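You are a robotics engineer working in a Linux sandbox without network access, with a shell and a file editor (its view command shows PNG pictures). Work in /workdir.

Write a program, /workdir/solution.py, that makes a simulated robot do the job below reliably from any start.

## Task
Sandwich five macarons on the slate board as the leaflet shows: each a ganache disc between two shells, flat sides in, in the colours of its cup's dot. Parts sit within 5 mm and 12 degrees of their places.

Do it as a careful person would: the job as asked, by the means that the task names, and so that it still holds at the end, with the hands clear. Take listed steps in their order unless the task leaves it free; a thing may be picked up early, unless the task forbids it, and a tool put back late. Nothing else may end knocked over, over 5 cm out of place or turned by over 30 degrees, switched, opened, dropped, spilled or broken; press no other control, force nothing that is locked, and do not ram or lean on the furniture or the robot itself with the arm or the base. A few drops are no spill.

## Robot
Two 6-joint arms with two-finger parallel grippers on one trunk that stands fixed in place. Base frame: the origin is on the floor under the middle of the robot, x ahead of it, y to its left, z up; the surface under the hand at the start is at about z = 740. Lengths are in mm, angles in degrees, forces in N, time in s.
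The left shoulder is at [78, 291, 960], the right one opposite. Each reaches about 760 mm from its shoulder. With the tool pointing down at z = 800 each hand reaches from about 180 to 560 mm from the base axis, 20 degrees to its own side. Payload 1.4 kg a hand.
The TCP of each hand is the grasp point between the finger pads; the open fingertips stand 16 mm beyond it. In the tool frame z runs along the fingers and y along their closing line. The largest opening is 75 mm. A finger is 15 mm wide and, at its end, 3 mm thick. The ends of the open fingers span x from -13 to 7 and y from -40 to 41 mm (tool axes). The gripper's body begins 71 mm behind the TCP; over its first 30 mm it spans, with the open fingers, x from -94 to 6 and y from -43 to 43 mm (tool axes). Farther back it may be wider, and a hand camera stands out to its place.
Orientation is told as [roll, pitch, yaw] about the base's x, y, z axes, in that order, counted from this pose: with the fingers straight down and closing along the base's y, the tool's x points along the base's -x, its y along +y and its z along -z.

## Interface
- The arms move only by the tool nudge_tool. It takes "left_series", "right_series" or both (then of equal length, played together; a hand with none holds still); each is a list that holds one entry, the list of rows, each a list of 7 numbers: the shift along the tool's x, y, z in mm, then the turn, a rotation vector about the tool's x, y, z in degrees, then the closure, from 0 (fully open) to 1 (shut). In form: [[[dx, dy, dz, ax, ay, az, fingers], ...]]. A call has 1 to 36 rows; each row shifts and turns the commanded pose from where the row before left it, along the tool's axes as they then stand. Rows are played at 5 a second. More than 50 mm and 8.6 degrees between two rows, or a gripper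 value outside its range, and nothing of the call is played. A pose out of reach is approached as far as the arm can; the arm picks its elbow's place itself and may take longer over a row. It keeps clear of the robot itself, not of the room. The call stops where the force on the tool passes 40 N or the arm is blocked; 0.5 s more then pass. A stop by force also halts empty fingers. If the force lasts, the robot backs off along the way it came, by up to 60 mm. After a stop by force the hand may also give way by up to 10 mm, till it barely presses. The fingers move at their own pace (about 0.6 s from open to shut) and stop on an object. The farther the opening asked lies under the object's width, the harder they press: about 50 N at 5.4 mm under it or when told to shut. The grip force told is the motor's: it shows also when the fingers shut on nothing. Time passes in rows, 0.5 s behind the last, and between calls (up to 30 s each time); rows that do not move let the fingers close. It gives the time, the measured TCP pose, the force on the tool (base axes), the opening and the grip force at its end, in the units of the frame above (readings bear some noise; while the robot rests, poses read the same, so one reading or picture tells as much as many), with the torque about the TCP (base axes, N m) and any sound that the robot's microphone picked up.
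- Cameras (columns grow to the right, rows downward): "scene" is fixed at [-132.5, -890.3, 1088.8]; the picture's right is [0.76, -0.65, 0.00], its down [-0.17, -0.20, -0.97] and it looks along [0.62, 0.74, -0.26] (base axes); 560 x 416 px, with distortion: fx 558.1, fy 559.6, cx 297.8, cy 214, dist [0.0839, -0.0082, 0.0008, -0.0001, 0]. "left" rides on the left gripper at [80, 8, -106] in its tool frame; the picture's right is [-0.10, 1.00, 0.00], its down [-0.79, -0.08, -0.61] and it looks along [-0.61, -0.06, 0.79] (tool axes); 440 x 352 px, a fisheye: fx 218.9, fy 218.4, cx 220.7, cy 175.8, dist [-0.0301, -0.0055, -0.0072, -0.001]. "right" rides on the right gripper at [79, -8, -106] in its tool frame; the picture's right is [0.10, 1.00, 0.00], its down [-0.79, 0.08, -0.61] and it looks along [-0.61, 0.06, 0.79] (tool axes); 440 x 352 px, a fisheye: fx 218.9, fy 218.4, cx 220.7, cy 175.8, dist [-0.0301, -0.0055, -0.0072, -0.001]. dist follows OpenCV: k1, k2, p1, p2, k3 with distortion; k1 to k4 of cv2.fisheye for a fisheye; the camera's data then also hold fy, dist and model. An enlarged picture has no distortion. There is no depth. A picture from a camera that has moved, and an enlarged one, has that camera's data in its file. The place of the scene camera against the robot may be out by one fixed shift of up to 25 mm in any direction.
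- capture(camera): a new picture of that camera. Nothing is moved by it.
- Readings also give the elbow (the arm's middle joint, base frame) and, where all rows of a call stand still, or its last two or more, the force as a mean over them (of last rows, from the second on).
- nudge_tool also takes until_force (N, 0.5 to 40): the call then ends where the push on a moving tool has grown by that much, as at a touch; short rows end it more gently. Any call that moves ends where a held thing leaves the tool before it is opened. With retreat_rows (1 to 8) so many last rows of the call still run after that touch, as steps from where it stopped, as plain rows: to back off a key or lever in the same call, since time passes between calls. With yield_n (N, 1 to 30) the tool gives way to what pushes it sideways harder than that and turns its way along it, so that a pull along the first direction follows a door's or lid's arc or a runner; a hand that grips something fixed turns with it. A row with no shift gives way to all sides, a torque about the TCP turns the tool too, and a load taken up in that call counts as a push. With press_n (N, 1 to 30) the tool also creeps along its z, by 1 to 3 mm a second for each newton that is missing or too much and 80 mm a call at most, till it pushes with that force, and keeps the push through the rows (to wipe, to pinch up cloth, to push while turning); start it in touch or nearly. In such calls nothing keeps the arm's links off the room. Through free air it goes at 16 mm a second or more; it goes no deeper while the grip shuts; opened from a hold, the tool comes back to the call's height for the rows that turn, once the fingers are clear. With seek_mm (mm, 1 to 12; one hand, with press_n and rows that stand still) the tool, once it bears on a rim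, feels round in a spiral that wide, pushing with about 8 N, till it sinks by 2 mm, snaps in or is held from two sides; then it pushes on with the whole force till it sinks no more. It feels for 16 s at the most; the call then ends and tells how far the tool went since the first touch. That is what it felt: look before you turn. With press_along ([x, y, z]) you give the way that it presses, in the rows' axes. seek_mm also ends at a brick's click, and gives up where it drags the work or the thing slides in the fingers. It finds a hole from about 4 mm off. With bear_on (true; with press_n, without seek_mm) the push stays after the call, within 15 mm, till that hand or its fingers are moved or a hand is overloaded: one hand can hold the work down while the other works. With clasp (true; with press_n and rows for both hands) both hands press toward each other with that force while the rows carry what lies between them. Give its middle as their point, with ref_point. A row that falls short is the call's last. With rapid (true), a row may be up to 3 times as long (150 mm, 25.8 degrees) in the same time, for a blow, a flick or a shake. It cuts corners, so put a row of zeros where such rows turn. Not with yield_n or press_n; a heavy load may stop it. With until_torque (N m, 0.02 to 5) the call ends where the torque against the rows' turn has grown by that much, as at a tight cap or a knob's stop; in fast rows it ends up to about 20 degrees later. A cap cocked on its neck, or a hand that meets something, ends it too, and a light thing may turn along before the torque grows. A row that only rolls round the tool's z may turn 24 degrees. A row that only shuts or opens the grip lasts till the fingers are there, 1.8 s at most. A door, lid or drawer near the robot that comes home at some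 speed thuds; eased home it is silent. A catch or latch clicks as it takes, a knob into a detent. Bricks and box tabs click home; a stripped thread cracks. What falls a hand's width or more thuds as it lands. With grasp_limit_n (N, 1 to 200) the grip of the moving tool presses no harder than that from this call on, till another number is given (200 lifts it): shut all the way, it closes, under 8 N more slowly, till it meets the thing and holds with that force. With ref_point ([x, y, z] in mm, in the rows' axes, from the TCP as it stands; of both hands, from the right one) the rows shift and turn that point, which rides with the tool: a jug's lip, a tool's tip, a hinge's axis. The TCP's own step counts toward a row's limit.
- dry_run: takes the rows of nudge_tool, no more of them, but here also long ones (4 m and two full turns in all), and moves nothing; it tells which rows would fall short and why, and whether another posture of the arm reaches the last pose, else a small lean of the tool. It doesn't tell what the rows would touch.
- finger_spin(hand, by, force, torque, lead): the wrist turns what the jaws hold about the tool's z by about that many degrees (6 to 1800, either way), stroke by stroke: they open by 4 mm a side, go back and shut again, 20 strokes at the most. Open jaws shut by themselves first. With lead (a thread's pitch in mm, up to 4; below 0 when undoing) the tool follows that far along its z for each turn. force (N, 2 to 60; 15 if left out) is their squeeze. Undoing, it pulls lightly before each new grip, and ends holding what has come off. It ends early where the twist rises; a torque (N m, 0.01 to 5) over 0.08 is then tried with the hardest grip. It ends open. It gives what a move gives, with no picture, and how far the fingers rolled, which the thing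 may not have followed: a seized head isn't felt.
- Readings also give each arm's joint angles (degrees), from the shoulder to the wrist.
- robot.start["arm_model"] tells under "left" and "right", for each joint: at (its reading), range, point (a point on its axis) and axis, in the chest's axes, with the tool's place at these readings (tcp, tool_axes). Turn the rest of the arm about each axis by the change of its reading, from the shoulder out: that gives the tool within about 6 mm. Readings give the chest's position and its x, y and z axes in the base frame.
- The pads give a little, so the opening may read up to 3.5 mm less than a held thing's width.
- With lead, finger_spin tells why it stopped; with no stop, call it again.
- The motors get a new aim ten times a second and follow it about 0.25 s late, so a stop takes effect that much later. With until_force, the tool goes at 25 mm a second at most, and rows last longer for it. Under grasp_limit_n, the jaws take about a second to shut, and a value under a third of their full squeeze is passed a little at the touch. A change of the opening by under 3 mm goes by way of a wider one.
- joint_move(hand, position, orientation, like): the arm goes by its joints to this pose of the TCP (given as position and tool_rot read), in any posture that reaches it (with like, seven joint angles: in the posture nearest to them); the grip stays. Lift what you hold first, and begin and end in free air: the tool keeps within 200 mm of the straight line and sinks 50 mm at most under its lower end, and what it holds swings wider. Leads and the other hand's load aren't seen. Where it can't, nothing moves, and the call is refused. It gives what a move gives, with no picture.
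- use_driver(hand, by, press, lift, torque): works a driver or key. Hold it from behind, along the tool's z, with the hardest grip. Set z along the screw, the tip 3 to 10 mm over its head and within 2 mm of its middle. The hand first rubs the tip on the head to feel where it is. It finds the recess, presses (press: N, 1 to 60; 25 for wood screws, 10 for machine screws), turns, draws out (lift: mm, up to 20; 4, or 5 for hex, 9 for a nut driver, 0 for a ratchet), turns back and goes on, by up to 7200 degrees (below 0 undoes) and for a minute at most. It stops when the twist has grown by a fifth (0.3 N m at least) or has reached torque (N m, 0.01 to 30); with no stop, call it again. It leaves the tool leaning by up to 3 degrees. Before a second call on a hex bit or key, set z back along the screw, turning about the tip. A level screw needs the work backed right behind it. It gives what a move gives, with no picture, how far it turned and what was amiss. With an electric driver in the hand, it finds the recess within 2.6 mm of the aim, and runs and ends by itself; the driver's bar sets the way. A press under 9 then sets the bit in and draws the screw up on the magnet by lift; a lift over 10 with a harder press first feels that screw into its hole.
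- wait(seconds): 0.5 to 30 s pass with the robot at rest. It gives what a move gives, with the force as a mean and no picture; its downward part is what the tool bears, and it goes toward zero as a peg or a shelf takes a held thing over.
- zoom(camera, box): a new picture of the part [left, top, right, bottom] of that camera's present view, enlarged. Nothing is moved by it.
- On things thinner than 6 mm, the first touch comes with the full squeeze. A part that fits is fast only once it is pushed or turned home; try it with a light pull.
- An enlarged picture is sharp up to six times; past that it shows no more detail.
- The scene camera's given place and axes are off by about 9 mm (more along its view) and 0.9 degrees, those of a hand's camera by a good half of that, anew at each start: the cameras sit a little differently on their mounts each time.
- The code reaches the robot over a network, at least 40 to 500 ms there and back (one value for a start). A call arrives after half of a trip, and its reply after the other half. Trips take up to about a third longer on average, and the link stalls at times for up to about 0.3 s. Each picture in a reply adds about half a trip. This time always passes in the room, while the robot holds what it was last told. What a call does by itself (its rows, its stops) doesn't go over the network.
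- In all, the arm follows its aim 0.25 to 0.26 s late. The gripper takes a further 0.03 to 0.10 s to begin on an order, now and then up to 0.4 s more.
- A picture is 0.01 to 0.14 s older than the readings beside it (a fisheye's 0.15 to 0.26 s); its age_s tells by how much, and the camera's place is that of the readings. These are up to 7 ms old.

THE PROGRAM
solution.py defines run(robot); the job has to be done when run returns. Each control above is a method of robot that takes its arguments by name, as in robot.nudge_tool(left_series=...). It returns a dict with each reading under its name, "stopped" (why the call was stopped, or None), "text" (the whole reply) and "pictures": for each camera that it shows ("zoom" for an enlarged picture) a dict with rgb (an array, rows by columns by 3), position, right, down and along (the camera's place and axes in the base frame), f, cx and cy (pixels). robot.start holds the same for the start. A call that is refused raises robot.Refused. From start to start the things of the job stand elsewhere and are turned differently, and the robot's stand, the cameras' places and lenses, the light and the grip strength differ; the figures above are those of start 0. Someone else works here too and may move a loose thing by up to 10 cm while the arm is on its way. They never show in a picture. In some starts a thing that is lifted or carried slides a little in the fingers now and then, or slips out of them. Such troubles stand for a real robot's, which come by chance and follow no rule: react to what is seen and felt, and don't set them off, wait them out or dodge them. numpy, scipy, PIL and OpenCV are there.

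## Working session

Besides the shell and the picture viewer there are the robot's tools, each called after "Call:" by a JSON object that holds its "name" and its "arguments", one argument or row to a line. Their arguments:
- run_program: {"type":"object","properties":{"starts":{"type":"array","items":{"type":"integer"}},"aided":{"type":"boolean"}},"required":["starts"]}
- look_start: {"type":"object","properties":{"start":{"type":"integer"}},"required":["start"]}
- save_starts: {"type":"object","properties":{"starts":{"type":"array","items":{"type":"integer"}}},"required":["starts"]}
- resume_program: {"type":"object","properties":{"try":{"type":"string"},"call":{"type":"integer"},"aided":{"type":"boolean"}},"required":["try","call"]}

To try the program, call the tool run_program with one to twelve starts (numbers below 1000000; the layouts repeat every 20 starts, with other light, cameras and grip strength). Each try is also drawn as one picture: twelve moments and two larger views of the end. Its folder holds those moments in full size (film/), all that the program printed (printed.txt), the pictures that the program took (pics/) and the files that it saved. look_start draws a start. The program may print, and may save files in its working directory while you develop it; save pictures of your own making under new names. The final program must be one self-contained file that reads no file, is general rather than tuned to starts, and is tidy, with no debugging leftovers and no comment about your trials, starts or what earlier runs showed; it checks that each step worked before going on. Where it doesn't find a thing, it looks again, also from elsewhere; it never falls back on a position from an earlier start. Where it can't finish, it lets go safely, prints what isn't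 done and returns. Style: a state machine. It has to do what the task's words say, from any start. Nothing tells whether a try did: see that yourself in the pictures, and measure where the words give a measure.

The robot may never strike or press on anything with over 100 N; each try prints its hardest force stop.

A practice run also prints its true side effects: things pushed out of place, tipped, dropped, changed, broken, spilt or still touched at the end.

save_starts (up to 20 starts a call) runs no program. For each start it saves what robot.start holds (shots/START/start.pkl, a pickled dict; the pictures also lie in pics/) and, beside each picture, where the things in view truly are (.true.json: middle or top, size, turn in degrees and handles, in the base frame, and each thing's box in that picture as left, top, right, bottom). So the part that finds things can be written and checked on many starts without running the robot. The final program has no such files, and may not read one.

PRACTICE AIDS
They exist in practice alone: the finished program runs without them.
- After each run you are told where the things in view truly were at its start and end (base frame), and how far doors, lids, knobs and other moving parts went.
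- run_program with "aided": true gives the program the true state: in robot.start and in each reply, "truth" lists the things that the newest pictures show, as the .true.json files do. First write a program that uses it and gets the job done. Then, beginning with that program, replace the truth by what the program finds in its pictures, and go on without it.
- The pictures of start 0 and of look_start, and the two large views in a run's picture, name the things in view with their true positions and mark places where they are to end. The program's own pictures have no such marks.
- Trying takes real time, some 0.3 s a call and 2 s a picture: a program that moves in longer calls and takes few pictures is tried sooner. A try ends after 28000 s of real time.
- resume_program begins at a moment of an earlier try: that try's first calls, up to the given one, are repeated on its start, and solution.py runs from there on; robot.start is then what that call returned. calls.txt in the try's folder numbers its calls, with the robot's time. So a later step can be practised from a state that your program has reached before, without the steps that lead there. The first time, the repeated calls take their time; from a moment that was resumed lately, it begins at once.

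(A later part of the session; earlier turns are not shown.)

```bash
cd /workdir && ls && wc -l src/*.py && cat src/a_head.py src/b_geom.py
```

```text
build.py
cal1.py
cal2.py
cal3.py
cal4.py
cal5.pkl
cal5.py
cal6.py
ds
ds2.py
dsl.py
ev.py
exp1.py
exp_base.py
f15.pkl
harness.py
kin.py
lib.py
log.txt
mont.py
moves.pkl
old
pics
pics.py
replay.py
runs
score.py
shots
show.py
solution.py
sp.pkl
src
start0
t1.py
t10.py
t11.py
t12.py
t13.py
t14.py
t15.py
t16.py
t17.py
t18.py
t19.py
t2.py
t20.py
t21.py
t22.py
t23.py
t24.py
t25.py
t26.py
t27.py
t28.py
t29.py
t3.py
t30.py
t31.py
t32.py
t33.py
t34.py
t35.py
t36.py
t37.py
t38.py
t39.py
t4.py
t40.py
t41.py
t42.py
t43.py
t44.py
t45.py
t46.py
t47.py
t48.py
t49.py
t5.py
t50.py
t51.py
t52.py
t6.py
t7.py
t8.py
t9.py
tab.py
v
views.pkl
vis.py
x_dry.py
x_fault.py
x_hunt.py
x_lag.py
  113 src/a_head.py
   93 src/b_geom.py
  366 src/c_vision.py
  135 src/d_calib.py
  132 src/e_hand.py
  378 src/f_scene.py
  172 src/g_plan.py
  429 src/h_job.py
 1818 total
"""Sandwich five macarons on the slate board.

The layers go on in the leaflet's order: all lower shells (flat side up), all
ganache discs, all upper shells (flat side down).  The hand cameras find the
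things and calibrate the arms against them; every grasp and every placing is
aimed from a close picture and checked in another one.  A part that no single
arm can bring to its cup is handed over on a free spot of its tray.

Units: mm, degrees, N.  Positions are in the base frame unless said otherwise.
"""
import itertools
from collections import Counter
from copy import copy
from dataclasses import dataclass, field, replace
from enum import Enum, auto

import cv2
import numpy as np
from scipy.optimize import linear_sum_assignment
from scipy.spatial.transform import Rotation

# ---------------------------------------------------------------- the things

TABLE_Z, TRAY_Z, SLATE_Z, RIM_Z = 740.0, 744.0, 753.9, 758.1
CUP_OFFSETS, DOT_OFFSET = 66.0 * np.arange(-2, 3), 39.8
BOARD_HALF_SIZE, BOARD_MIDDLE = (168.0, 43.0), -13.5        # the middle lies this far beside the cups' line
UP = np.array([0.0, 0.0, 1.0])


def lathe(profile):
    """Points on a body of revolution, from (height, radius) pairs."""
    turn = np.linspace(0, 2 * np.pi, 72, endpoint=False)
    return np.array([[r * np.cos(a), r * np.sin(a), z] for z, r in profile for a in turn])


SHELL_PROFILE = [(-5, 20.0), (-3, 20.65), (-0.5, 20.05), (1.5, 19.2), (3, 17.4), (4.2, 13.5), (5, 5)]
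SHAPES = {
    'upper': lathe(SHELL_PROFILE),
    'lower': lathe([(-z, r) for z, r in SHELL_PROFILE]),
    'ganache': lathe([(-4, 17.5), (-3.1, 18.7), (3.1, 18.7), (4, 17.5)]),
    'dot': lathe([(0, 12.55)]),
    'rim': lathe([(0, 24.35), (SLATE_Z - RIM_Z, 24.35)]),
}
# The lit tops; the flanks under them may be lost in shadow.
FACES = {**SHAPES, 'lower': lathe([(5, 19.85), (3.3, 20.45)]), 'ganache': lathe([(4, 17.5), (3.1, 18.7)]),
         'rim': lathe([(0, 24.35)])}

DIAMETER = {'disc': 39.5, 'upper': 41.0, 'lower': 41.0, 'ganache': 37.2, 'dot': 25.1, 'rim': 48.7}
USUAL_Z = {'disc': 749.0, 'dot': SLATE_Z, 'rim': RIM_Z}
HALF_HEIGHT = {'lower': 5.0, 'ganache': 4.0, 'upper': 5.0}
FLAT_UP = {'lower': 1, 'ganache': 0, 'upper': -1}
LAYERS = ['lower', 'ganache', 'upper']
STACK_Z = {'lower': 759.7, 'ganache': 768.4, 'upper': 777.6}    # middles of the parts in a cup

SHELL_COLOURS = {'green': (150, 188, 111), 'yellow': (217, 188, 81), 'purple': (159, 123, 178),
                 'blue': (107, 156, 190), 'brown': (121, 83, 58)}
GANACHE_COLOURS = {'mango': (240, 150, 58), 'vanilla': (228, 222, 205), 'caramel': (212, 165, 100),
                   'raspberry': (187, 56, 70), 'chocolate': (84, 63, 51)}
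COLOURS = {**SHELL_COLOURS, **GANACHE_COLOURS}
# Hue range (degrees) and least saturations by which coloured discs are cut out of a picture.
HUE_BANDS = [((6, 66), (0.24, 0.32, 0.42)), ((66, 145), (0.15, 0.25)), ((172, 228), (0.14, 0.22, 0.3, 0.37)),
             ((245, 320), (0.09, 0.16, 0.22)), ((325, 368), (0.4,))]
WHITE_LEVELS = (110, 130, 150, 170, 190, 210, 228, 243)
LEAST_AGREEMENT = 0.7

LEAFLET_HALF_WIDTH, LEAFLET_LENGTH, LEAFLET_LEAN = 210.0, 300.0, 30.0

# ----------------------------------------------------------------- the robot

CAMERA_MOUNT = {'left': np.array([79.5, 7.8, -106.3]), 'right': np.array([79.5, -7.8, -106.3])}
FINGERTIP = np.array([6.5, 0.0, 16.0])      # tool frame: between the near corners of the tips
FULL_OPENING = 75.3
GRIP_FORCE, TOUCH_FORCE, STOP_FORCE = 10, 4, 12
CLOSE_UP = [110, 70, 330, 246]              # part of a hand camera's view around the fingertips
# Corners of a finger and of the gripper's body (tool frame; a finger's y counts from its pad).
FINGER_ENDS = [np.array(corners, float) for corners in (
    [(6.5, 0, 16), (6.5, 3, 16), (-3.5, 0, 16), (-3.5, 3, 16), (6.5, 0, -12), (6.5, 7, -12), (-32, 0, -12)],
    [(6.5, 0, -12), (6.5, 7, -12), (-32, 0, -12), (6.5, 0, -66), (6.5, 28, -66), (-94, 0, -66), (-94, 24, -66)])]
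GRIPPER_BODY = np.array([(x, y, z) for x in (6, -94) for y in (-62, 62) for z in (-62, -104)], float)
# Balls (x, y, z, radius) that stand for a finger and for the rest of the hand when room is reckoned.
FINGER_BALLS = np.array([(4.5, 1.5, 14, 2), (-2, 1.5, 14, 2), (2, 3, 0, 4.5), (-14, 3, 2, 4),
                         (-3, 7, -25, 9), (-42, 7, -25, 9), (-80, 12, -62, 14)])
BODY_BALLS = np.array([(x, y, -82, 19) for x in (-8, -78) for y in (-46, 0, 46)] + [(82, 0, -110, 20)])
ARM_RADIUS = 50.0
LEAST_ELBOW, STEADY_ELBOW = 20.0, 40.0      # an arm stretched beyond the second is slow to settle
PLAY = np.array([0.03, 0.27, 0.12, 0.5, 0.45, 0.44])    # how far friction holds each joint behind its command
PLATFORM = np.array([-400, -500, 0]), np.array([168, 500, 856])     # the robot's own stand

# ------------------------------------------------------------------ the work

HOVER_Z = 805.0                                             # of the fingertips, between the places
TIP_HEIGHT = {'lower': 5.5, 'ganache': 3.0, 'upper': 3.0}   # of the fingertips over a held part's underside
# Steps by which a part goes down onto its goal.  An upper shell isn't pressed: it would drag the ganache along.
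SET_HEIGHTS = {'lower': (4, 1, -1, -2), 'ganache': (4, 1, -1), 'upper': (4, 1, 1)}
GRIP_SPREAD = np.array([2.0, 0.7, 1.5])                     # of a held part's place in the fingers
HELD_LOOKS = 0.99                                           # of its size, as the fingers shade its edge
OPEN_BY = 13.0                                              # over a part's width
PITCHES = np.arange(-10.0, 46, 5)
RELAY_COST = 2.5
AIM_WITHIN, GOOD_WITHIN, ALLOWED = 2.0, 3.0, 4.0            # of a part from its place

# Stances as fingertips' x, y, z, then yaw and pitch.
PARKS = {'left': (203, 505, 965, 55, 0), 'right': (265, -443, 965, -35, 0)}
FIRST_LOOKS = [(340, -400, 950, -15, 55), (290, -340, 890, -15, 15), (300, -250, 870, 15, 30), (270, -130, 890, 5, 5)]
# The other looks hold for a leaflet that stands at NEAR_LEAFLET, and are shifted with the real one.
NEAR_LEAFLET = np.array([450.0, -190.0, 0.0])
CLOSE_LOOKS = {
    'right': [(340, -20, 850, 45, 30), (310, -100, 850, -10, 10), (320, -250, 835, 20, 20),
              (300, -500, 850, -25, 10), (380, -490, 835, -20, 30)],
    'left': [(340, 270, 950, -5, 55), (330, 290, 845, -45, 30), (430, 170, 835, -10, 30), (290, 160, 850, -5, 10),
             (330, 40, 845, 10, 25), (300, -20, 855, -50, 20)]}
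# Places from which the whole table is seen, counted from the leaflet.
TABLE_LOOKS = [(-150, 0), (-150, -170), (-140, -340), (-20, -340), (-150, 170), (-130, 350), (-10, 350)]

# ------------------------------------------------------------------ geometry

TOOL_DOWN = np.diag([-1.0, 1.0, -1.0])
JOINTS = [0, 1, 3, 4, 5, 6]


def norm(v):
    return float(np.linalg.norm(v))


def turn(rotvec):
    """Rotation matrix of a rotation vector in degrees (also of a stack of them)."""
    flat = Rotation.from_rotvec(np.reshape(rotvec, (-1, 3)), degrees=True).as_matrix()
    return flat.reshape(np.shape(rotvec) + (3,))


def rotvec(matrix):
    return Rotation.from_matrix(matrix.reshape(-1, 3, 3)).as_rotvec(degrees=True).reshape(matrix.shape[:-1])


def attitude(yaw, pitch):
    """Tool axes with a level closing line and the fingers leaning forward by pitch."""
    return turn(np.multiply.outer(yaw, UP)) @ turn(np.multiply.outer(pitch, [0, -1, 0])) @ TOOL_DOWN


def bearing(v):
    return float(np.degrees(np.arctan2(v[1], v[0])))


def heading(yaw):
    angle = np.radians(yaw)
    return np.stack([np.cos(angle), np.sin(angle), np.zeros_like(angle)], -1)


def gap(a, b):
    """Distance as seen from above."""
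    return norm(np.subtract(a[:2], b[:2]))


def at_height(p, z):
    return np.array([p[0], p[1], z], float)


def flip(matrix):
    """Transpose, for stacks too."""
    return np.swapaxes(matrix, -1, -2)


def apply(matrix, vector):
    """Matrix times vector, for stacks of either."""
    return (matrix @ np.asarray(vector, float)[..., None])[..., 0]


class Chain:
    """Kinematics of one arm."""

    def __init__(self, model, chest):
        self.home = np.array(model['at'])[JOINTS]
        self.limits = np.array(model['range'])[JOINTS]
        self.points = np.array(model['point'])[JOINTS] + chest
        axes = np.array(model['axis'])[JOINTS]
        self.axes = axes / np.linalg.norm(axes, axis=1, keepdims=True)
        self.tcp = np.array(model['tcp']) + chest
        self.tool = Rotation.from_matrix(np.array(model['tool_axes']).T).as_matrix()
        self.shoulder = self.points[0]

    def forward(self, q):
        """TCP, tool axes, joint points and joint axes at the angles q (also at a stack of them)."""
        steps = turn(self.axes * (q - self.home)[..., None])
        rot, shift = np.broadcast_to(np.eye(3), q.shape[:-1] + (3, 3)), np.zeros(3)
        points, axes = [], []
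        for j in range(6):
            points.append(rot @ self.points[j] + shift)
            axes.append(rot @ self.axes[j])
            rot = rot @ steps[..., j, :, :]
            shift = points[-1] - rot @ self.points[j]
        return rot @ self.tcp + shift, rot @ self.tool, np.stack(points, -2), np.stack(axes, -2)

    def inverse(self, p, rot, margin=0.0):
        """Joint angles for a pose (also for a stack), and how far, about in mm, they fall short."""
        q = np.broadcast_to(self.home, p.shape[:-1] + (6,)).copy()
        low, high = self.limits[:, 0] + margin, self.limits[:, 1] - margin
        for _ in range(20):
            here, rot_here, points, axes = self.forward(q)
            miss = np.concatenate([p - here, 200 * np.radians(rotvec(rot @ flip(rot_here)))], -1)
            jac = np.concatenate([np.cross(axes, here[..., None, :] - points), 200 * axes], -1)
            step = np.degrees(np.linalg.solve(jac @ flip(jac) + 20 * np.eye(6), jac @ miss[..., None]))[..., 0]
            step *= np.minimum(1, 25 / (np.abs(step).max(-1, keepdims=True) + 1e-9))
            q, before = np.clip(q + step, low, high), q
            if np.abs(q - before).max() < 0.003:
                break
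        return q, np.linalg.norm(miss, axis=-1)
```

```bash
cd /workdir && cat src/c_vision.py
```

```text
# ------------------------------------------------------------------ pictures

class View:
    """A hand camera's picture, the arm's angles, and the camera's true pose as far as it is known."""

    def __init__(self, picture, q, opening):
        self.rgb = picture['rgb'].astype(np.float32)
        self.focal = np.array([picture['f'], picture.get('fy', picture['f'])])
        self.middle = np.array([picture['cx'], picture['cy']]) - 0.5
        self.fisheye = picture['dist'] if picture.get('model') == 'fisheye' else None
        self.q, self.opening = q, opening
        self.drift = np.zeros(6)
        self.pos = self.rot = None
        self.gripper = self.cover = None
        self.sightings = []

    def _stretch(self, angle):
        k, a2 = self.fisheye, np.minimum(angle ** 2, 1.7)
        return 1 + a2 * (k[0] + a2 * (k[1] + a2 * (k[2] + a2 * k[3])))

    def pixels(self, points):
        local = (np.asarray(points, float) - self.pos) @ self.rot
        if self.fisheye is None:
            flat = local[..., :2] / np.maximum(local[..., 2:], 0.05 * np.linalg.norm(local, axis=-1, keepdims=True))
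            return flat * self.focal + self.middle
        radius = np.maximum(np.linalg.norm(local[..., :2], axis=-1, keepdims=True), 1e-9)
        angle = np.arctan2(radius, local[..., 2:])
        return local[..., :2] / radius * angle * self._stretch(angle) * self.focal + self.middle

    def rays(self, pixels):
        flat = (np.asarray(pixels, float) - self.middle) / self.focal
        radius = np.maximum(np.linalg.norm(flat, axis=-1, keepdims=True), 1e-9)
        angle = np.arctan(radius)
        if self.fisheye is not None:
            for _ in range(8):
                angle = radius / self._stretch(angle)
        return np.concatenate([flat / radius * np.sin(angle), np.cos(angle)], -1) @ self.rot.T

    def on_plane(self, pixels, z):
        rays = self.rays(pixels)
        return self.pos + rays * (z - self.pos[2]) / np.minimum(rays[..., 2:], -0.02)

    def colours(self, pixels):
        grid = np.asarray(pixels, np.float32).reshape(-1, pixels.shape[-2], 2)
        return cv2.remap(self.rgb, grid, None, cv2.INTER_LINEAR).reshape(pixels.shape[:-1] + (3,))

    def pixels_per_mm(self, point):
        return self.focal[0] / norm(point - self.pos)

    def _fill(self, points, level, margin):
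        hull = cv2.convexHull(np.round(self.pixels(points)).astype(np.int32))
        cv2.fillConvexPoly(self.cover, hull, level)
        cv2.polylines(self.cover, [hull], True, level, max(1, int(2 * margin * self.pixels_per_mm(points.mean(0)))))

    def level(self, centre):
        """Of two things that overlap in the picture, the one with the higher level hides the other."""
        return float(centre[2] - 0.01 * gap(centre, self.pos))

    def block_out(self, things=()):
        """Note what the gripper and these (kind, centre) things hide."""
        self.cover = np.zeros(self.rgb.shape[:2], np.float32)
        for kind, centre in sorted(things, key=lambda thing: self.level(thing[1])):
            self._fill(SHAPES[kind] + centre, self.level(centre), 1.0)
        for corners in self.gripper:
            self._fill(corners, 1e4, 1.0)
        if self.fisheye is not None:
            rows, columns = np.indices(self.cover.shape)
            self.cover[np.hypot(columns - self.middle[0], rows - self.middle[1]) > 0.97 * self.focal[0]] = 1e4

    def shows(self, pixels, level=1e3):
        """Which pixels lie in the picture with nothing of a higher level in front."""
        size = np.array(self.cover.shape[::-1])
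        index = np.clip(np.round(pixels), 0, size - 1).astype(int)
        inside = ((pixels > 1) & (pixels < size - 2)).all(-1)
        return inside & (self.cover[index[..., 1], index[..., 0]] < level + 0.2)

    def ring(self, centre, radius, count=24):
        """Pixels of a level circle."""
        angles = np.linspace(0, 2 * np.pi, count, endpoint=False)
        return self.pixels(centre + radius * np.c_[np.cos(angles), np.sin(angles), np.zeros(count)])

    def colour_around(self, centre, radius, level=1e3):
        """Median colour on a level circle, or None where too little of it shows."""
        pixels = self.ring(centre, radius)
        seen = self.shows(pixels, level)
        return np.median(self.colours(pixels)[seen], 0) if seen.mean() > 0.3 else None


def chroma(rgb):
    return (rgb + 4) / np.sum(rgb + 4, axis=-1, keepdims=True)


def unlikeness(rgb, name):
    """How far a colour lies from a named one, whatever the exposure; under 1 is a fair match."""
    gains = np.geomspace(0.5, 1.9, 30)
    shades = np.minimum(np.outer(gains, COLOURS[name]), 255)
    return float(np.min(np.linalg.norm(chroma(shades) - chroma(rgb), axis=1) / 0.05
                        + np.abs(np.log(shades.sum(1) / (rgb.sum() + 1))) / 0.3 + np.log(gains) ** 2 / 0.6))


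def name_each(colours, names):
    """Give every list of colour readings its own name, so that they fit best together."""
    names = list(names)
    _, picks = linear_sum_assignment([[np.mean([unlikeness(rgb, name) for rgb in readings]) for name in names]
                                      for readings in colours])
    return [names[i] for i in picks]


def akin(rgb, other):
    """Whether two colours may be the same one under another exposure."""
    a, b = chroma(rgb) - 1 / 3, chroma(other) - 1 / 3
    return norm(a - b) < 0.03 + 0.65 * max(norm(a), norm(b))


@dataclass
class Blob:
    """A round patch: a disc of any kind, a cup's dot or a cup's rim."""
    sort: str
    centre: np.ndarray
    width: float
    colour: np.ndarray
    flaw: float


def find_blobs(view, slack=0.15):
    """The round patches in a picture whose sizes are right within this share."""
    smooth = cv2.GaussianBlur(view.rgb, (0, 0), 0.7)
    hue, saturation, value = cv2.split(cv2.cvtColor(smooth / 255, cv2.COLOR_RGB2HSV))
    masks = [((hue - low) % 360 < high - low) & (saturation > least) & (value > 0.1)
             for (low, high), leasts in HUE_BANDS for least in leasts]
    masks += [(smooth.min(2) > level) & (saturation < 0.3) for level in WHITE_LEVELS]
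    blobs = [_as_blob(view, contour, slack) for mask in masks
             for contour in cv2.findContours(mask.astype(np.uint8), cv2.RETR_LIST, cv2.CHAIN_APPROX_NONE)[0]]
    kept = []
    for blob in sorted(filter(None, blobs), key=lambda b: b.flaw):
        if all(gap(blob.centre, other.centre) > 0.5 * other.width for other in kept):
            kept.append(blob)
    return kept


def _as_blob(view, contour, slack):
    area = -cv2.contourArea(contour, True)      # holes run the other way round
    if area < 40 or area < 0.88 * cv2.contourArea(cv2.convexHull(contour)):
        return None
    pixels, z = contour[:, 0].astype(float), USUAL_Z['disc']
    points = view.on_plane(pixels, z)
    centre = points.mean(0)
    slope = gap(centre, view.pos) / (view.pos[2] - z)
    if slope > 3 or view.shows(pixels, view.level(centre + 4 * UP)).mean() < 0.85:
        return None
    along = heading(bearing(centre - view.pos))
    frame = np.array([along, np.cross(UP, along)])
    local = (points - centre) @ frame.T
    length, width = np.ptp(local, axis=0) + 0.7 / view.pixels_per_mm(centre)
    fill = cv2.contourArea(local.astype(np.float32)) / (np.pi / 4 * np.prod(np.ptp(local, axis=0)) + 1e-6)
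    if not (15 < width < 70 and 0.88 < fill < 1.12 and 1 - slack < length / width < 1 + slack + 0.22 * slope):
        return None
    centre = centre + (local.max(0) + local.min(0)) / 2 @ frame
    core, colour, ground = (view.colour_around(centre, share * width) for share in (0.08, 0.4, 0.62))
    sort = None if core is None or colour is None or ground is None else _sort_of(core, colour, ground, width)
    if sort is None or abs(np.log(width / DIAMETER[sort])) > slack + 0.04:
        return None
    centre = view.on_plane(view.pixels(centre), USUAL_Z[sort])
    return Blob(sort, centre, width, colour, abs(fill - 1) + abs(np.log(width / DIAMETER[sort])))


def _sort_of(core, colour, ground, width):
    white = colour.min() > 0.8 * colour.max()
    stands_out = ground.sum() < 0.88 * colour.sum()
    if white and core.sum() < 0.55 * colour.sum() and width > 33:
        return 'rim'
    if norm(np.log((core + 20) / (colour + 20))) < 0.3 and width > 29:
        return 'disc' if stands_out or colour.min() < 0.9 * colour.max() else None
    return 'dot' if stands_out else None


@dataclass
class Sighting:
    """A thing's middle as measured in one picture: in the camera's frame, with its weights."""
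    local: np.ndarray
    weights: np.ndarray
    share: float = 1.0          # of the whole outline, the part that fitted
    agreement: float = 1.0      # of the visible outline, the part that fitted
    colour: np.ndarray = None
    tilt: float = 0.0
    mark: object = None         # what was seen,
    spot: np.ndarray = None     # and which point of it (x and y in its own frame, z as it is)

    def centre(self, view):
        return view.pos + view.rot @ self.local

    def centre_at(self, view, z):
        """The middle, if it lies at height z, and by how many spreads its size disagrees with that."""
        centre = self.centre(view)
        rise = np.linalg.solve(self.weights.T @ self.weights, view.rot[2])
        spread = rise @ view.rot[2] + 0.8 ** 2
        return centre + view.rot @ rise * (z - centre[2]) / spread, (centre[2] - z) / np.sqrt(spread)


def rough_sighting(view, blob, mark):
    """A blob as a sighting of a mark; its size tells its distance."""
    ray = blob.centre - view.pos
    sight, distance = ray / norm(ray), norm(view.on_plane(view.pixels(blob.centre), USUAL_Z['disc']) - view.pos)
    along = np.outer(sight, sight)
    weights = (np.eye(3) - along) / (1 + 1 / view.pixels_per_mm(blob.centre)) + along / (0.05 * distance)
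    return Sighting(sight * distance * DIAMETER[blob.sort] / blob.width @ view.rot, weights @ view.rot,
                    mark=mark, spot=USUAL_Z[blob.sort] * UP)


def outline(view, shape, centre, count=56):
    """Points spaced round a shape as it is seen: their offsets from its middle, pixels and outward normals."""
    pixels = view.pixels(shape + centre)
    hull = cv2.convexHull(pixels.astype(np.float32), returnPoints=False)[:, 0]
    hull = np.r_[hull, hull[0]]
    run = np.r_[0, np.cumsum(np.linalg.norm(np.diff(pixels[hull], axis=0), axis=1))]
    stops = np.linspace(0, run[-1], count, endpoint=False)
    offsets = np.array([np.interp(stops, run, column) for column in shape[hull].T]).T
    pixels = view.pixels(offsets + centre)
    tangents = np.roll(pixels, -1, 0) - np.roll(pixels, 1, 0)
    normals = tangents[:, ::-1] * [1, -1] / (np.linalg.norm(tangents, axis=1, keepdims=True) + 1e-9)
    return offsets, pixels, normals * np.sign(np.sum(normals * (pixels - pixels.mean(0))))


def find_edges(view, pixels, normals, reach, colour, kind):
    """Where along each normal the thing ends (in pixels), whether that is clear, and whether its hue runs on.

    A coloured part ends where its hue ends, so that shade and shadow don't count.  Without a colour,
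    or where the hue runs on into the part below, the steepest fall into the dark is taken."""
    steps = np.arange(-reach - 2, reach + 2.01, 0.5)
    strip = view.colours(pixels[:, None] + normals[:, None] * steps[:, None])
    change = np.pad(strip[:, 2:] - strip[:, :-2], ((0, 0), (1, 1), (0, 0)))
    index, rows = np.arange(len(steps)), np.arange(len(pixels))
    strength, runs_on = -change.sum(2) / np.sqrt(3), np.zeros(len(pixels), bool)
    end = np.argmax(strength / (strip.sum(2) + 10) ** 2, 1) - 1.5
    if colour is not None:
        hue_end = np.argmin(np.cumsum(_foreignness(strip, colour, kind) - 0.5, 1), 1) + 0.5
        runs_on = hue_end > len(steps) - 2
        end = np.where(runs_on, end, hue_end)
        strength = np.where(runs_on[:, None], strength, np.linalg.norm(change, axis=2))
    peak = np.argmax(strength * (np.abs(index - end[:, None]) <= 3), 1)
    top = strength[rows, peak]
    weights = np.maximum(strength - 0.5 * top[:, None], 0) * (np.abs(index - peak[:, None]) <= 3)
    clear = (top > np.where(runs_on, 8, 4)) & (peak > 2) & (peak < len(steps) - 3)
    return (weights * steps).sum(1) / np.maximum(weights.sum(1), 1e-6), clear, runs_on


def _foreignness(strip, colour, kind):
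    """0 where a colour may be the part's own, lit or shaded; 1 where it is not.  Strips run outward."""
    own, tints = chroma(colour) - 0.333, chroma(strip) - 0.333
    light = strip.sum(2)
    ratio = light / np.clip(light[:, :4].mean(1, keepdims=True), 0.75 * colour.sum(), 1.6 * colour.sum())
    if kind == 'ganache' and colour.min() > (0.72 if colour.mean() > 90 else 0.8) * colour.max():
        darkest = 0.8 if colour.min() < 245 else 0.95
        return np.clip(np.maximum(np.linalg.norm(tints - own, axis=2) / 0.07, 0.5 + (darkest - ratio) / 0.3), 0, 1)
    darkest = 0.0 if kind == 'upper' else 0.68
    along = tints @ own / norm(own)
    across = np.linalg.norm(tints - along[..., None] * own / norm(own), axis=2)
    paler = (1 - along / norm(own)) / 0.75
    other_hue = across / (0.035 + 0.45 * np.maximum(along, 0))
    return np.clip(np.max([paler, other_hue, (ratio - 1.15) / 0.5, 0.5 + (darkest - ratio) / 0.4], 0), 0, 1)


def fit_outline(view, kind, guess, reach=4.0, slant=0.01):
    """Fit a shape's outline to the picture's edges, from a guess at most reach mm off; it may tilt by about slant.

    On the near side an edge may be the top's brink or the bottom of the flank, whichever it is closer to."""
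    centre, tilt, level = np.array(guess, float), np.zeros(3), view.level(guess)
    scale = view.pixels_per_mm(centre)
    if (centre - view.pos) @ view.rot[:, 2] < 40 or scale * DIAMETER[kind] < 11:
        return None
    colour = None
    if kind in LAYERS:
        colour = view.colour_around(centre + UP * HALF_HEIGHT[kind] * 0.8, 11, level)
        if colour is None:
            return None
    tolerance = 0.35 + (0.3 if kind in LAYERS else 0.1) * scale
    for span, leeway in ((reach, 0.1), (reach / 2, 0.5), (1.2, 8)):
        face, whole = (shapes[kind] @ turn(tilt).T for shapes in (FACES, SHAPES))
        offsets, pixels, normals = outline(view, face, centre)
        flank = np.subtract(*[(view.pixels(shape + centre) @ normals.T).max(0) for shape in (whole, face)])
        shifts, clear, runs_on = find_edges(view, pixels + normals * flank[:, None] / 2, normals,
                                            max(2.5, span * scale) + flank.max() / 2, colour, kind)
        shifts += flank / 2
        seen = np.all([view.shows(pixels + normals * step[:, None], level)
                       for step in (0 * flank - 2, flank / 2, flank + 2)], 0)
        use = seen & clear & ~(runs_on & (span == reach))
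        if use.sum() < 12:
            return None
        nudged = [offsets + axis for axis in np.eye(3)] + [offsets @ turn(axis).T for axis in np.eye(3)[:2]]
        jac = ((view.pixels(np.array(nudged) + centre) - pixels) * normals).sum(2).T
        step = np.zeros(5)
        for width in tolerance * np.array([8, 4, 3, 2, 1.5, 1, 1, 1]):
            edges = shifts - flank * (shifts - jac @ step > flank / 2)
            weights = use / (1 + ((edges - jac @ step) / width) ** 2) ** 2
            weights /= 1 + (flank / width / 2) ** 2 * (width > tolerance)
            normal = jac.T @ (jac * weights[:, None])
            prior = np.diag(width / np.array([8, 8, leeway, slant, slant])) ** 2
            step = np.linalg.solve(normal + prior, jac.T @ (weights * edges))
        centre, tilt = centre + step[:3], tilt + [*step[3:], 0]
    fitted = use & (np.abs(edges - jac @ step) < 2 * tolerance)
    distance = norm(centre - view.pos)
    sight = (centre - view.pos) / distance
    size_error = (0.12 + 0.25 / scale) / (DIAMETER[kind] / 2)
    spread = (np.linalg.inv((normal + prior * [0, 0, 0, 1, 1]) / (1.5 * tolerance) ** 2 + np.eye(5) / 50 ** 2)[:3, :3]
              + np.eye(3) * (0.1 + 0.2 / scale) ** 2 + np.outer(sight, sight) * (size_error * distance) ** 2)
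    weights = np.linalg.cholesky(np.linalg.inv(spread)).T @ view.rot
    agreement = fitted.sum() / max(np.sum(fitted | seen & ~runs_on), 1)
    return Sighting((centre - view.pos) @ view.rot, weights, fitted.mean(), agreement, colour, norm(tilt))


def flatness(view, centre, colour):
    """Up to 1 for a shell that lies flat side up, down to -1 for one dome up; 0 where the view doesn't tell.

    The flat side's brink is ruffled, so the far edge is rough; a dome hides that brink and looks smooth."""
    scale, steepness = view.pixels_per_mm(centre), (view.pos - centre)[2] / norm(view.pos - centre)
    angles = np.linspace(-70, 70, 141)
    outward = heading(bearing(centre - view.pos) + angles)
    brink = centre + 3 * UP + 19.7 * outward
    pixels = view.pixels(brink)
    normals = view.pixels(brink + outward) - pixels
    stretch = np.linalg.norm(normals, axis=1)
    normals /= stretch[:, None]
    shifts, clear, runs_on = find_edges(view, pixels, normals, 3.5 * scale, colour, 'upper')
    clear &= ~runs_on & view.shows(pixels + 2 * normals, view.level(centre + 3 * UP))
    if clear.mean() < 0.7 or not 0.45 < steepness < 0.95:
        return 0.0
    radii = (shifts / stretch)[clear]
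    ruffle = radii - np.polyval(np.polyfit(angles[clear], radii, 4), angles[clear])
    ruffle = np.convolve(ruffle, np.ones(5) / 5, 'valid')
    roughness = np.percentile(np.abs(ruffle), 70) + 1e-3
    grain = 0.02 + 0.06 / (scale * steepness)
    ruffled = np.hypot(grain, 0.17)
    verdict = np.log(roughness ** 2 / (grain * ruffled)) / np.log(ruffled / grain)
    return float(np.clip(verdict, -1, 1) * np.clip(scale - 0.7, 0, 1))


def find_fingertips(views, mount_pos, mount_rot):
    """The fingertips' middle in the camera's frame, from close-ups of the open fingers on a light ground."""
    step = 0.2
    xs, ys = np.arange(-22, 32, step), np.arange(-62, 62, step)
    plane = np.stack(np.broadcast_arrays(xs[:, None], ys, FINGERTIP[2]), -1)
    local = (plane - mount_pos) @ mount_rot
    light = np.max([view.colours(view.pixels(view.pos + local @ view.rot.T)).mean(2) for view in views], 0)
    finger, ground = np.percentile(light[:20], 8), np.median(light)
    if ground < 1.8 * finger:
        return None
    dark = cv2.morphologyEx((light < (finger + ground) / 2).astype(np.uint8), cv2.MORPH_OPEN, np.ones((5, 5)))
    labels = cv2.connectedComponents(dark)[1]
    corners = []
    for side in (-1, 1):
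        rooted = labels[0][(labels[0] > 0) & (side * ys > 15)]
        if not len(rooted):
            return None
        mask = labels == np.bincount(rooted).argmax()
        apex = np.nonzero(mask.any(1))[0].max()
        rows = mask[max(apex - int(7 / step), 0):max(apex - int(2 / step), 1)]
        if rows.sum(1).max() * step > 14:
            return None
        corners.append([xs[apex], side * (np.median([np.min(side * ys[row]) for row in rows]) - step / 2)])
    (x_a, y_a), (x_b, y_b) = corners
    scale = views[0].opening / (y_b - y_a)
    if abs(x_a - x_b) > 2.5 or not 0.85 < scale < 1.15:
        return None
    return scale * (np.array([[(x_a + x_b) / 2, (y_a + y_b) / 2, FINGERTIP[2]]]) - mount_pos) @ mount_rot
```

```bash
cd /workdir && cat src/f_scene.py
```

```text
# --------------------------------------------------------------------- scene

@dataclass(eq=False)
class Cup:
    """A cup, the colours that its dot asks for, and the parts in it from the bottom up."""
    offset: float
    shell: str
    ganache: str
    stack: list = field(default_factory=list)

    def colour_of(self, kind):
        return self.ganache if kind == 'ganache' else self.shell


@dataclass(eq=False)
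class Part:
    kind: str
    cup: Cup
    centre: np.ndarray = None
    mark: Mark = None       # while it lies loose
    flat: float = 0.0       # from -1, seen dome up, to 1, seen flat side up

    @property
    def name(self):
        return self.cup.colour_of(self.kind)

    @property
    def placed(self):
        return self in self.cup.stack

    def __str__(self):
        return f'{self.name} ' + ('ganache' if self.kind == 'ganache' else f'{self.kind} shell')

    def put_at(self, centre):
        self.centre, self.mark = centre, Mark(at_height(centre, 0))

    def swap_with(self, twin):
        self.centre, twin.centre = twin.centre, self.centre
        self.mark, twin.mark = twin.mark, self.mark
        self.flat, twin.flat = 0.0, self.flat


def on_mark(mark, spot):
    """A spot of a mark's own frame in the base frame."""
    return mark.centre + spot @ turn(mark.yaw * UP).T


def off_mark(mark, point):
    """A point of the base frame in a mark's own frame."""
    return (point - mark.centre) @ turn(mark.yaw * UP)


def board_spot(sort, offset):
    """A rim's or a dot's place in the board's frame, whose x axis runs through the cups."""
    return np.array([offset, -DOT_OFFSET if sort == 'dot' else 0.0, USUAL_Z[sort]])


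def overlay(pairs, tolerance, allowed=lambda shift, yaw: 0.0):
    """The level motion that takes the most first points of these pairs onto their second points.

    Gives it as a mark, with the indexes of the pairs that it fits.  allowed rates the motions."""
    if len(pairs) < 2:
        return None, []
    a, b = (np.array([complex(*pair[k][:2]) for pair in pairs]) for k in (0, 1))
    i, j = np.triu_indices(len(pairs), 1)
    usable = (np.abs(a[i] - a[j]) > 30) & (np.abs(np.abs(a[i] - a[j]) - np.abs(b[i] - b[j])) < tolerance)
    i, j = i[usable], j[usable]
    spin = np.exp(1j * np.angle((b[i] - b[j]) / (a[i] - a[j])))
    moved = (a - (a[i] + a[j])[:, None] / 2) * spin[:, None] + (b[i] + b[j])[:, None] / 2
    votes = np.maximum(1 - (np.abs(moved - b) / tolerance) ** 2, 0).sum(1)
    votes = votes + allowed(np.abs(moved - a).mean(1), np.degrees(np.angle(spin)))
    if not len(votes) or votes.max() < 1:
        return None, []
    fits = np.nonzero(np.abs(moved[votes.argmax()] - b) < tolerance)[0]
    a, b = a[fits], b[fits]
    spin = np.exp(1j * np.angle(np.sum((b - b.mean()) * np.conj(a - a.mean()))))
    shift = b.mean() - a.mean() * spin
    return Mark(np.array([shift.real, shift.imag, 0.0]), float(np.degrees(np.angle(spin)))), fits


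def gather(views, slack):
    """Sort the blobs of these views into things: a mark for each, with its (view, blob) finds."""
    things = {}
    for view in views:
        blobs = find_blobs(view, slack)
        pairs = [(blob, mark) for blob in blobs for mark, ((_, first), *_) in things.items()
                 if blob.sort == first.sort and akin(blob.colour, first.colour)
                 and gap(blob.centre, mark.centre) < 300 * slack]
        motion, _ = overlay([(blob.centre, mark.centre) for blob, mark in pairs], 60 * slack,
                            lambda shift, yaw: -shift / 40 - np.abs(yaw) / 8)
        view.sightings = []
        for blob in blobs:
            place = at_height(blob.centre if motion is None else on_mark(motion, blob.centre), 0)
            near = [mark for other, mark in pairs if other is blob and gap(place, mark.centre) < 70 * slack]
            mark = min(near, key=lambda m: gap(place, m.centre), default=Mark(place))
            things.setdefault(mark, []).append((view, blob))
            view.sightings.append(rough_sighting(view, blob, mark))
    return things


def sharpest_first(finds):
    return sorted(finds, key=lambda find: -find[0].pixels_per_mm(find[1].centre))


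def find_leaflet(views):
    """The middle of the leaflet's lower edge and the way its back faces: a light sheet's width on the dark table."""
    step = 3.0
    xs, ys = np.arange(200, 800, step), np.arange(-700, 350, step)
    plane = np.stack(np.broadcast_arrays(xs, ys[:, None], TABLE_Z), -1)
    layers = []
    for view in views:
        pixels = view.pixels(plane)
        dark = 0.3 * np.percentile(view.rgb, 97)
        layers.append((np.log(np.maximum(view.colours(pixels).mean(2), dark)).astype(np.float32),
                       np.pad(view.shows(pixels)[4:-4, 4:-4], 4).astype(np.float32)))
    width = int(2 * LEAFLET_HALF_WIDTH / step)
    best, middle = (0.45, None), np.array([len(xs), len(ys)]) / 2
    for yaw in range(-36, 37, 2):
        warp = cv2.getRotationMatrix2D(middle, yaw, 1)
        rise, seen = 0, 0.05
        for layer in layers:
            light, shown = (cv2.warpAffine(image, warp, (len(xs), len(ys))) for image in layer)
            both = cv2.erode(shown, np.ones((1, 9)), borderValue=0) > 0.99
            change = cv2.blur(np.roll(light, -2, 1) - np.roll(light, 2, 1), (3, 1))
            rise, seen = rise + np.clip(change / 0.6, 0, 1) * both, seen + both
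        edge = (rise / seen).astype(np.float32)
        ends = cv2.blur(edge, (1, 12))
        score = cv2.blur(edge, (1, width), borderType=cv2.BORDER_CONSTANT)
        score -= 0.4 * sum(np.roll(ends, way * (width // 2 + 8), 0) for way in (1, -1))
        row, column = np.unravel_index(score.argmax(), score.shape)
        if score[row, column] > best[0]:
            x, y = cv2.invertAffineTransform(warp) @ [column, row, 1] * step + [xs[0], ys[0]]
            best = score[row, column], Mark(np.array([x, y, 0.0]), float(yaw))
            second = score[:, np.abs(np.arange(len(xs)) - column) > 10].max()  #dbg
    dbg('leaflet', best[1] and ('%.2f %.2f' % (best[0], second), best[1].centre, best[1].yaw))  #dbg
    return best[1]


def is_sound(sighting, view, guess, reach, least_share):
    """Whether an outline fit really found a thing of the right size near the guess."""
    if sighting is None or sighting.share < least_share or sighting.agreement < LEAST_AGREEMENT:
        return False
    centre, surprise = sighting.centre_at(view, guess[2])
    return gap(centre, guess) < 1.6 * reach and abs(surprise) < 5


def looks_like(rgb, name, margin=1.0):
    """Whether no other colour of its sort fits better by more than this margin."""
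    rivals = SHELL_COLOURS if name in SHELL_COLOURS else GANACHE_COLOURS
    return unlikeness(rgb, name) < margin + min(2.5, *(unlikeness(rgb, rival) for rival in rivals))


def fit_part(view, kind, guess, reach):
    """Fit a part's outline as level, unless it fits clearly better when tilted."""
    level = fit_outline(view, kind, guess, reach)
    if level is None or level.agreement > 0.85:
        return level
    tilted = fit_outline(view, kind, guess, reach, slant=6)
    return tilted if tilted and tilted.agreement > level.agreement + 0.1 else level


def sight_part(view, part, reach):
    """The part's sighting near its known place, if its size and colour are right."""
    sighting = fit_part(view, part.kind, part.centre, reach)
    sound = is_sound(sighting, view, part.centre, reach, 0.45) and looks_like(sighting.colour, part.name, 2)
    return sighting if sound else None


def flat_evidence(finds):
    """From -1 for a disc that these views show dome up to 1 for one flat side up."""
    votes = 0.0
    for view, blob in finds:
        sighting = fit_outline(view, 'lower', blob.centre, 6)
        if is_sound(sighting, view, blob.centre, 6, 0.45):
            votes += flatness(view, sighting.centre_at(view, blob.centre[2])[0], sighting.colour)
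    return float(np.clip(votes, -1, 1))


class Scene:
    """What is known of the leaflet, the board and the parts."""

    def __init__(self):
        self.leaflet = self.board = self.board_mark = None
        self.cups, self.parts = [], []
        self.free_spots = []

    def place_of(self, part):
        return on_mark(self.board, np.array([part.cup.offset, 0.0, STACK_Z[part.kind]]))

    def known_parts(self):
        return [part for part in self.parts if part.centre is not None]

    def twin_of(self, part):
        """The other shell of this one's colour, if it lies loose."""
        return next((other for other in self.parts if other.name == part.name and other is not part and other.mark), None)

    def is_upside_down(self, part):
        """Whether a shell seems to lie the wrong side up for its layer, or its twin more surely the right side."""
        twin, wanted = self.twin_of(part), FLAT_UP[part.kind]
        return wanted * part.flat < max(wanted * twin.flat if twin else 0, 0) - 0.4

    def blocks_a_cup(self, part):
        return part.centre is not None and any(gap(part.centre, self.place_of(other)) < 46 for other in self.parts)

    def block_out(self, view, but=()):
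        view.block_out([(part.kind, part.centre) for part in self.known_parts() if part not in but])

    def _on_table(self, things):
        """Leave out what only seems to lie there: the leaflet's print and the neighbours' things."""
        def plausible(mark):
            behind, aside, _ = off_mark(self.leaflet, mark.centre)
            return abs(aside) < 560 and (behind < 0 or abs(aside) > LEAFLET_HALF_WIDTH)
        return {mark: finds for mark, finds in things.items() if plausible(mark)}

    def read_board(self, things, views):
        """Find the board for the first time and read its dots."""
        pairs = [(board_spot(finds[0][1].sort, offset), mark.centre) for offset in CUP_OFFSETS
                 for mark, finds in self._on_table(things).items() if finds[0][1].sort != 'disc']
        board, fits = overlay(pairs, 8)
        if len(fits) < 6 or np.ptp([pairs[i][0][0] for i in fits]) < np.ptp(CUP_OFFSETS):
            return False
        rings, cores = [], []
        for offset in CUP_OFFSETS:
            dot = on_mark(board, board_spot('dot', offset))
            readings = []
            for view in sorted(views, key=lambda v: -v.pixels_per_mm(dot)):
                sighting = fit_outline(view, 'dot', dot, 6)
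                if len(readings) < 4 and is_sound(sighting, view, dot, 6, 0.7):
                    readings.append([view.colour_around(sighting.centre(view), radius) for radius in (9.5, 2)])
            readings = [reading for reading in readings if all(colour is not None for colour in reading)]
            if not readings:
                return False
            rings.append([ring for ring, _ in readings])
            cores.append([core for _, core in readings])
        self.cups = [Cup(*cup) for cup in zip(CUP_OFFSETS, name_each(rings, SHELL_COLOURS),
                                              name_each(cores, GANACHE_COLOURS))]
        self.parts = [Part(kind, cup) for kind in LAYERS for cup in self.cups]
        self.board, self.board_mark = board, Mark(board.centre, board.yaw)
        return True

    def find_board(self, view):
        """Look for the board anew, by its rims, its dots and what is stacked on it."""
        view.block_out()
        pairs, coloured = [], []
        for blob in find_blobs(view, 0.2):
            for cup in self.cups:
                if blob.sort == 'disc' and cup.stack and looks_like(blob.colour, cup.stack[-1].name):
                    top = view.on_plane(view.pixels(blob.centre), cup.stack[-1].centre[2])
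                    pairs.append((board_spot('rim', cup.offset), top))
                elif blob.sort == 'rim' or blob.sort == 'dot' and looks_like(blob.colour, cup.shell):
                    pairs.append((board_spot(blob.sort, cup.offset), blob.centre))
                else:
                    continue
                coloured.append(blob.sort != 'rim')
        board, fits = overlay(pairs, 7)
        if len(fits) < 3 or not any(coloured[i] for i in fits):
            return False
        if max(gap(on_mark(board, pairs[i][0]), on_mark(self.board, pairs[i][0])) for i in fits) > 5:
            self._shift_board(board)
            self.board_mark = Mark(board.centre, board.yaw)
        return True

    def _shift_board(self, board):
        for part in self.parts:
            if part.placed:
                part.centre = on_mark(board, off_mark(self.board, part.centre))
        self.board = board

    def support_under(self, view, blob):
        """The height of what a loose disc lies on: a stack, the slate, a light tray or the dark table."""
        for top in (top for cup in self.cups for top in cup.stack[-1:]):
            z = top.centre[2] + HALF_HEIGHT[top.kind]
            if gap(view.on_plane(view.pixels(blob.centre), z + 5), top.centre) < 20:
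                return z
        x, y, _ = off_mark(self.board, blob.centre)
        if abs(x) < BOARD_HALF_SIZE[0] and abs(y - BOARD_MIDDLE) < BOARD_HALF_SIZE[1]:
            return SLATE_Z
        ground = view.colour_around(blob.centre, 0.75 * blob.width)
        return TABLE_Z if ground is not None and ground.mean() < 0.55 * np.percentile(view.rgb, 97) else TRAY_Z

    def find_parts(self, things, wanted):
        """Tell which of these things the wanted parts are; gives those that were found."""
        others = [part.centre for part in self.known_parts() if part not in wanted]
        discs = [(mark, finds, flat_evidence(finds)) for mark, finds in self._on_table(things).items()
                 if finds[0][1].sort == 'disc' and all(gap(mark.centre, centre) > 20 for centre in others)]
        costs = np.zeros((len(wanted), len(discs)))
        for column, (mark, finds, flat) in enumerate(discs):
            blobs = [blob for _, blob in sharpest_first(finds)[:5]]
            for row, part in enumerate(wanted):
                costs[row, column] = (np.mean([unlikeness(blob.colour, part.name) for blob in blobs])
                                      + abs(np.median([blob.width for blob in blobs]) - DIAMETER[part.kind]) / 4
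                                      + max(-FLAT_UP[part.kind] * flat, 0) + 1 / len(finds)
                                      + (0 if part.centre is None else min(gap(part.centre, mark.centre) / 150, 1)))
        found = []
        for row, column in zip(*linear_sum_assignment(np.minimum(costs, 5))):
            part, (mark, finds, flat) = wanted[row], discs[column]
            dbg('  find', part, mark.centre, '%.2f %.2f' % (costs[row, column], flat))  #dbg
            if costs[row, column] < 5:
                view, blob = sharpest_first(finds)[0]
                z = (TRAY_Z if part.centre is None else self.support_under(view, blob)) + HALF_HEIGHT[part.kind]
                part.put_at(view.on_plane(view.pixels(at_height(mark.centre, USUAL_Z['disc'])), z))
                part.flat = flat
                found.append(part)
        return found

    def find_strays(self, view, seen, wanted):
        """Look in a wide picture for this part, and for the others that aren't where they were."""
        view.block_out()
        strays = [part for part in self.known_parts() if part is wanted or part.mark and part not in seen
                  and view.pixels_per_mm(part.centre) > 0.7 and view.shows(view.ring(part.centre, 24)).all()]
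        self.block_out(view, but=strays)
        return wanted in self.find_parts(gather([copy(view)], 0.18), strays)

    def sight(self, view, reach):
        """Measure the board and the parts in a picture, where they are expected."""
        self.block_out(view)
        found = [(sight_part(view, part, reach), part.mark, part.centre[2] * UP)
                 for part in self.parts if part.mark is not None]
        found += [(sight_part(view, top, reach), self.board_mark, off_mark(self.board, top.centre))
                  for cup in self.cups for top in cup.stack[-1:]]
        for cup, sort in itertools.product(self.cups, ('dot', 'rim')):
            spot = board_spot(sort, cup.offset)
            sighting = fit_outline(view, sort, on_mark(self.board, spot), reach)
            if is_sound(sighting, view, on_mark(self.board, spot), reach, 0.3):
                found.append((sighting, self.board_mark, spot))
        view.sightings = [replace(sighting, mark=mark, spot=spot) for sighting, mark, spot in found if sighting]

    def lies_right(self, view, part):
        """Whether this picture shows a part in its place."""
        sighting, place = sight_part(view, part, 5), self.place_of(part)
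        dbg('  below', sighting and sighting.centre_at(view, place[2])[0] - place, true_offset(part))  #dbg
        return sighting is not None and gap(sighting.centre_at(view, place[2])[0], place) < ALLOWED

    def adopt_marks(self):
        self.board = Mark(self.board_mark.centre, self.board_mark.yaw)
        for part in self.parts:
            if part.mark is not None:
                part.centre = at_height(part.mark.centre, part.centre[2])

    def observe(self, hand, view):
        """Learn from a picture taken at work.  Gives the loose parts that it confirms, and whether it confirms the board."""
        self.sight(view, 5)
        hand.model.learn(view)
        places = [(sighting, sighting.centre_at(view, sighting.spot[2])[0]) for sighting in view.sightings]
        seen = []
        for part, (sighting, centre) in itertools.product(self.parts, places):
            if sighting.mark is part.mark:
                seen.append(part)
                if view.pixels_per_mm(centre) > 1.2:
                    part.centre = centre
                    part.flat = np.clip(part.flat + flatness(view, centre, sighting.colour), -1, 1)
                    if gap(centre, part.mark.centre) > 2.5:
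                        part.put_at(centre)
        dbg('  obs', ['%s %.1f' % (p.name[:3] + p.kind[0], p.flat) for p in seen], len(places), 'drift', view.drift[3:], 'z', np.array([s.centre(view)[2] - s.spot[2] for s, _ in places]))  #dbg
        return seen, self._confirm_board(view, [(s.spot, centre) for s, centre in places if s.mark is self.board_mark])

    def _confirm_board(self, view, pairs):
        """Fit the board to pairs of a spot on it and where that was seen."""
        board, fits = overlay(pairs, 2.5)
        if len(fits) < 3 or not self._colours_agree(view, board):
            return False
        misses = np.array([pairs[i][1] - on_mark(self.board_mark, pairs[i][0]) for i in fits])
        dbg('  board', len(fits), 'of', len(pairs), misses.mean(0), misses.std(0))  #dbg
        if np.linalg.norm(misses, axis=1).max() < 3:
            board = Mark(self.board_mark.centre + misses.mean(0) * [1, 1, 0], self.board_mark.yaw)
        else:
            self.board_mark = Mark(board.centre, board.yaw)
        self._shift_board(board)
        return True

    def _colours_agree(self, view, board):
        """Guards against taking one cup for its neighbour."""
        colours = [(view.colour_around(on_mark(board, board_spot('dot', cup.offset)), 9.5, SLATE_Z), cup.shell)
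                   for cup in self.cups]
        votes = [looks_like(colour, name) for colour, name in colours if colour is not None]
        return 2 * sum(votes) >= len(votes)
```

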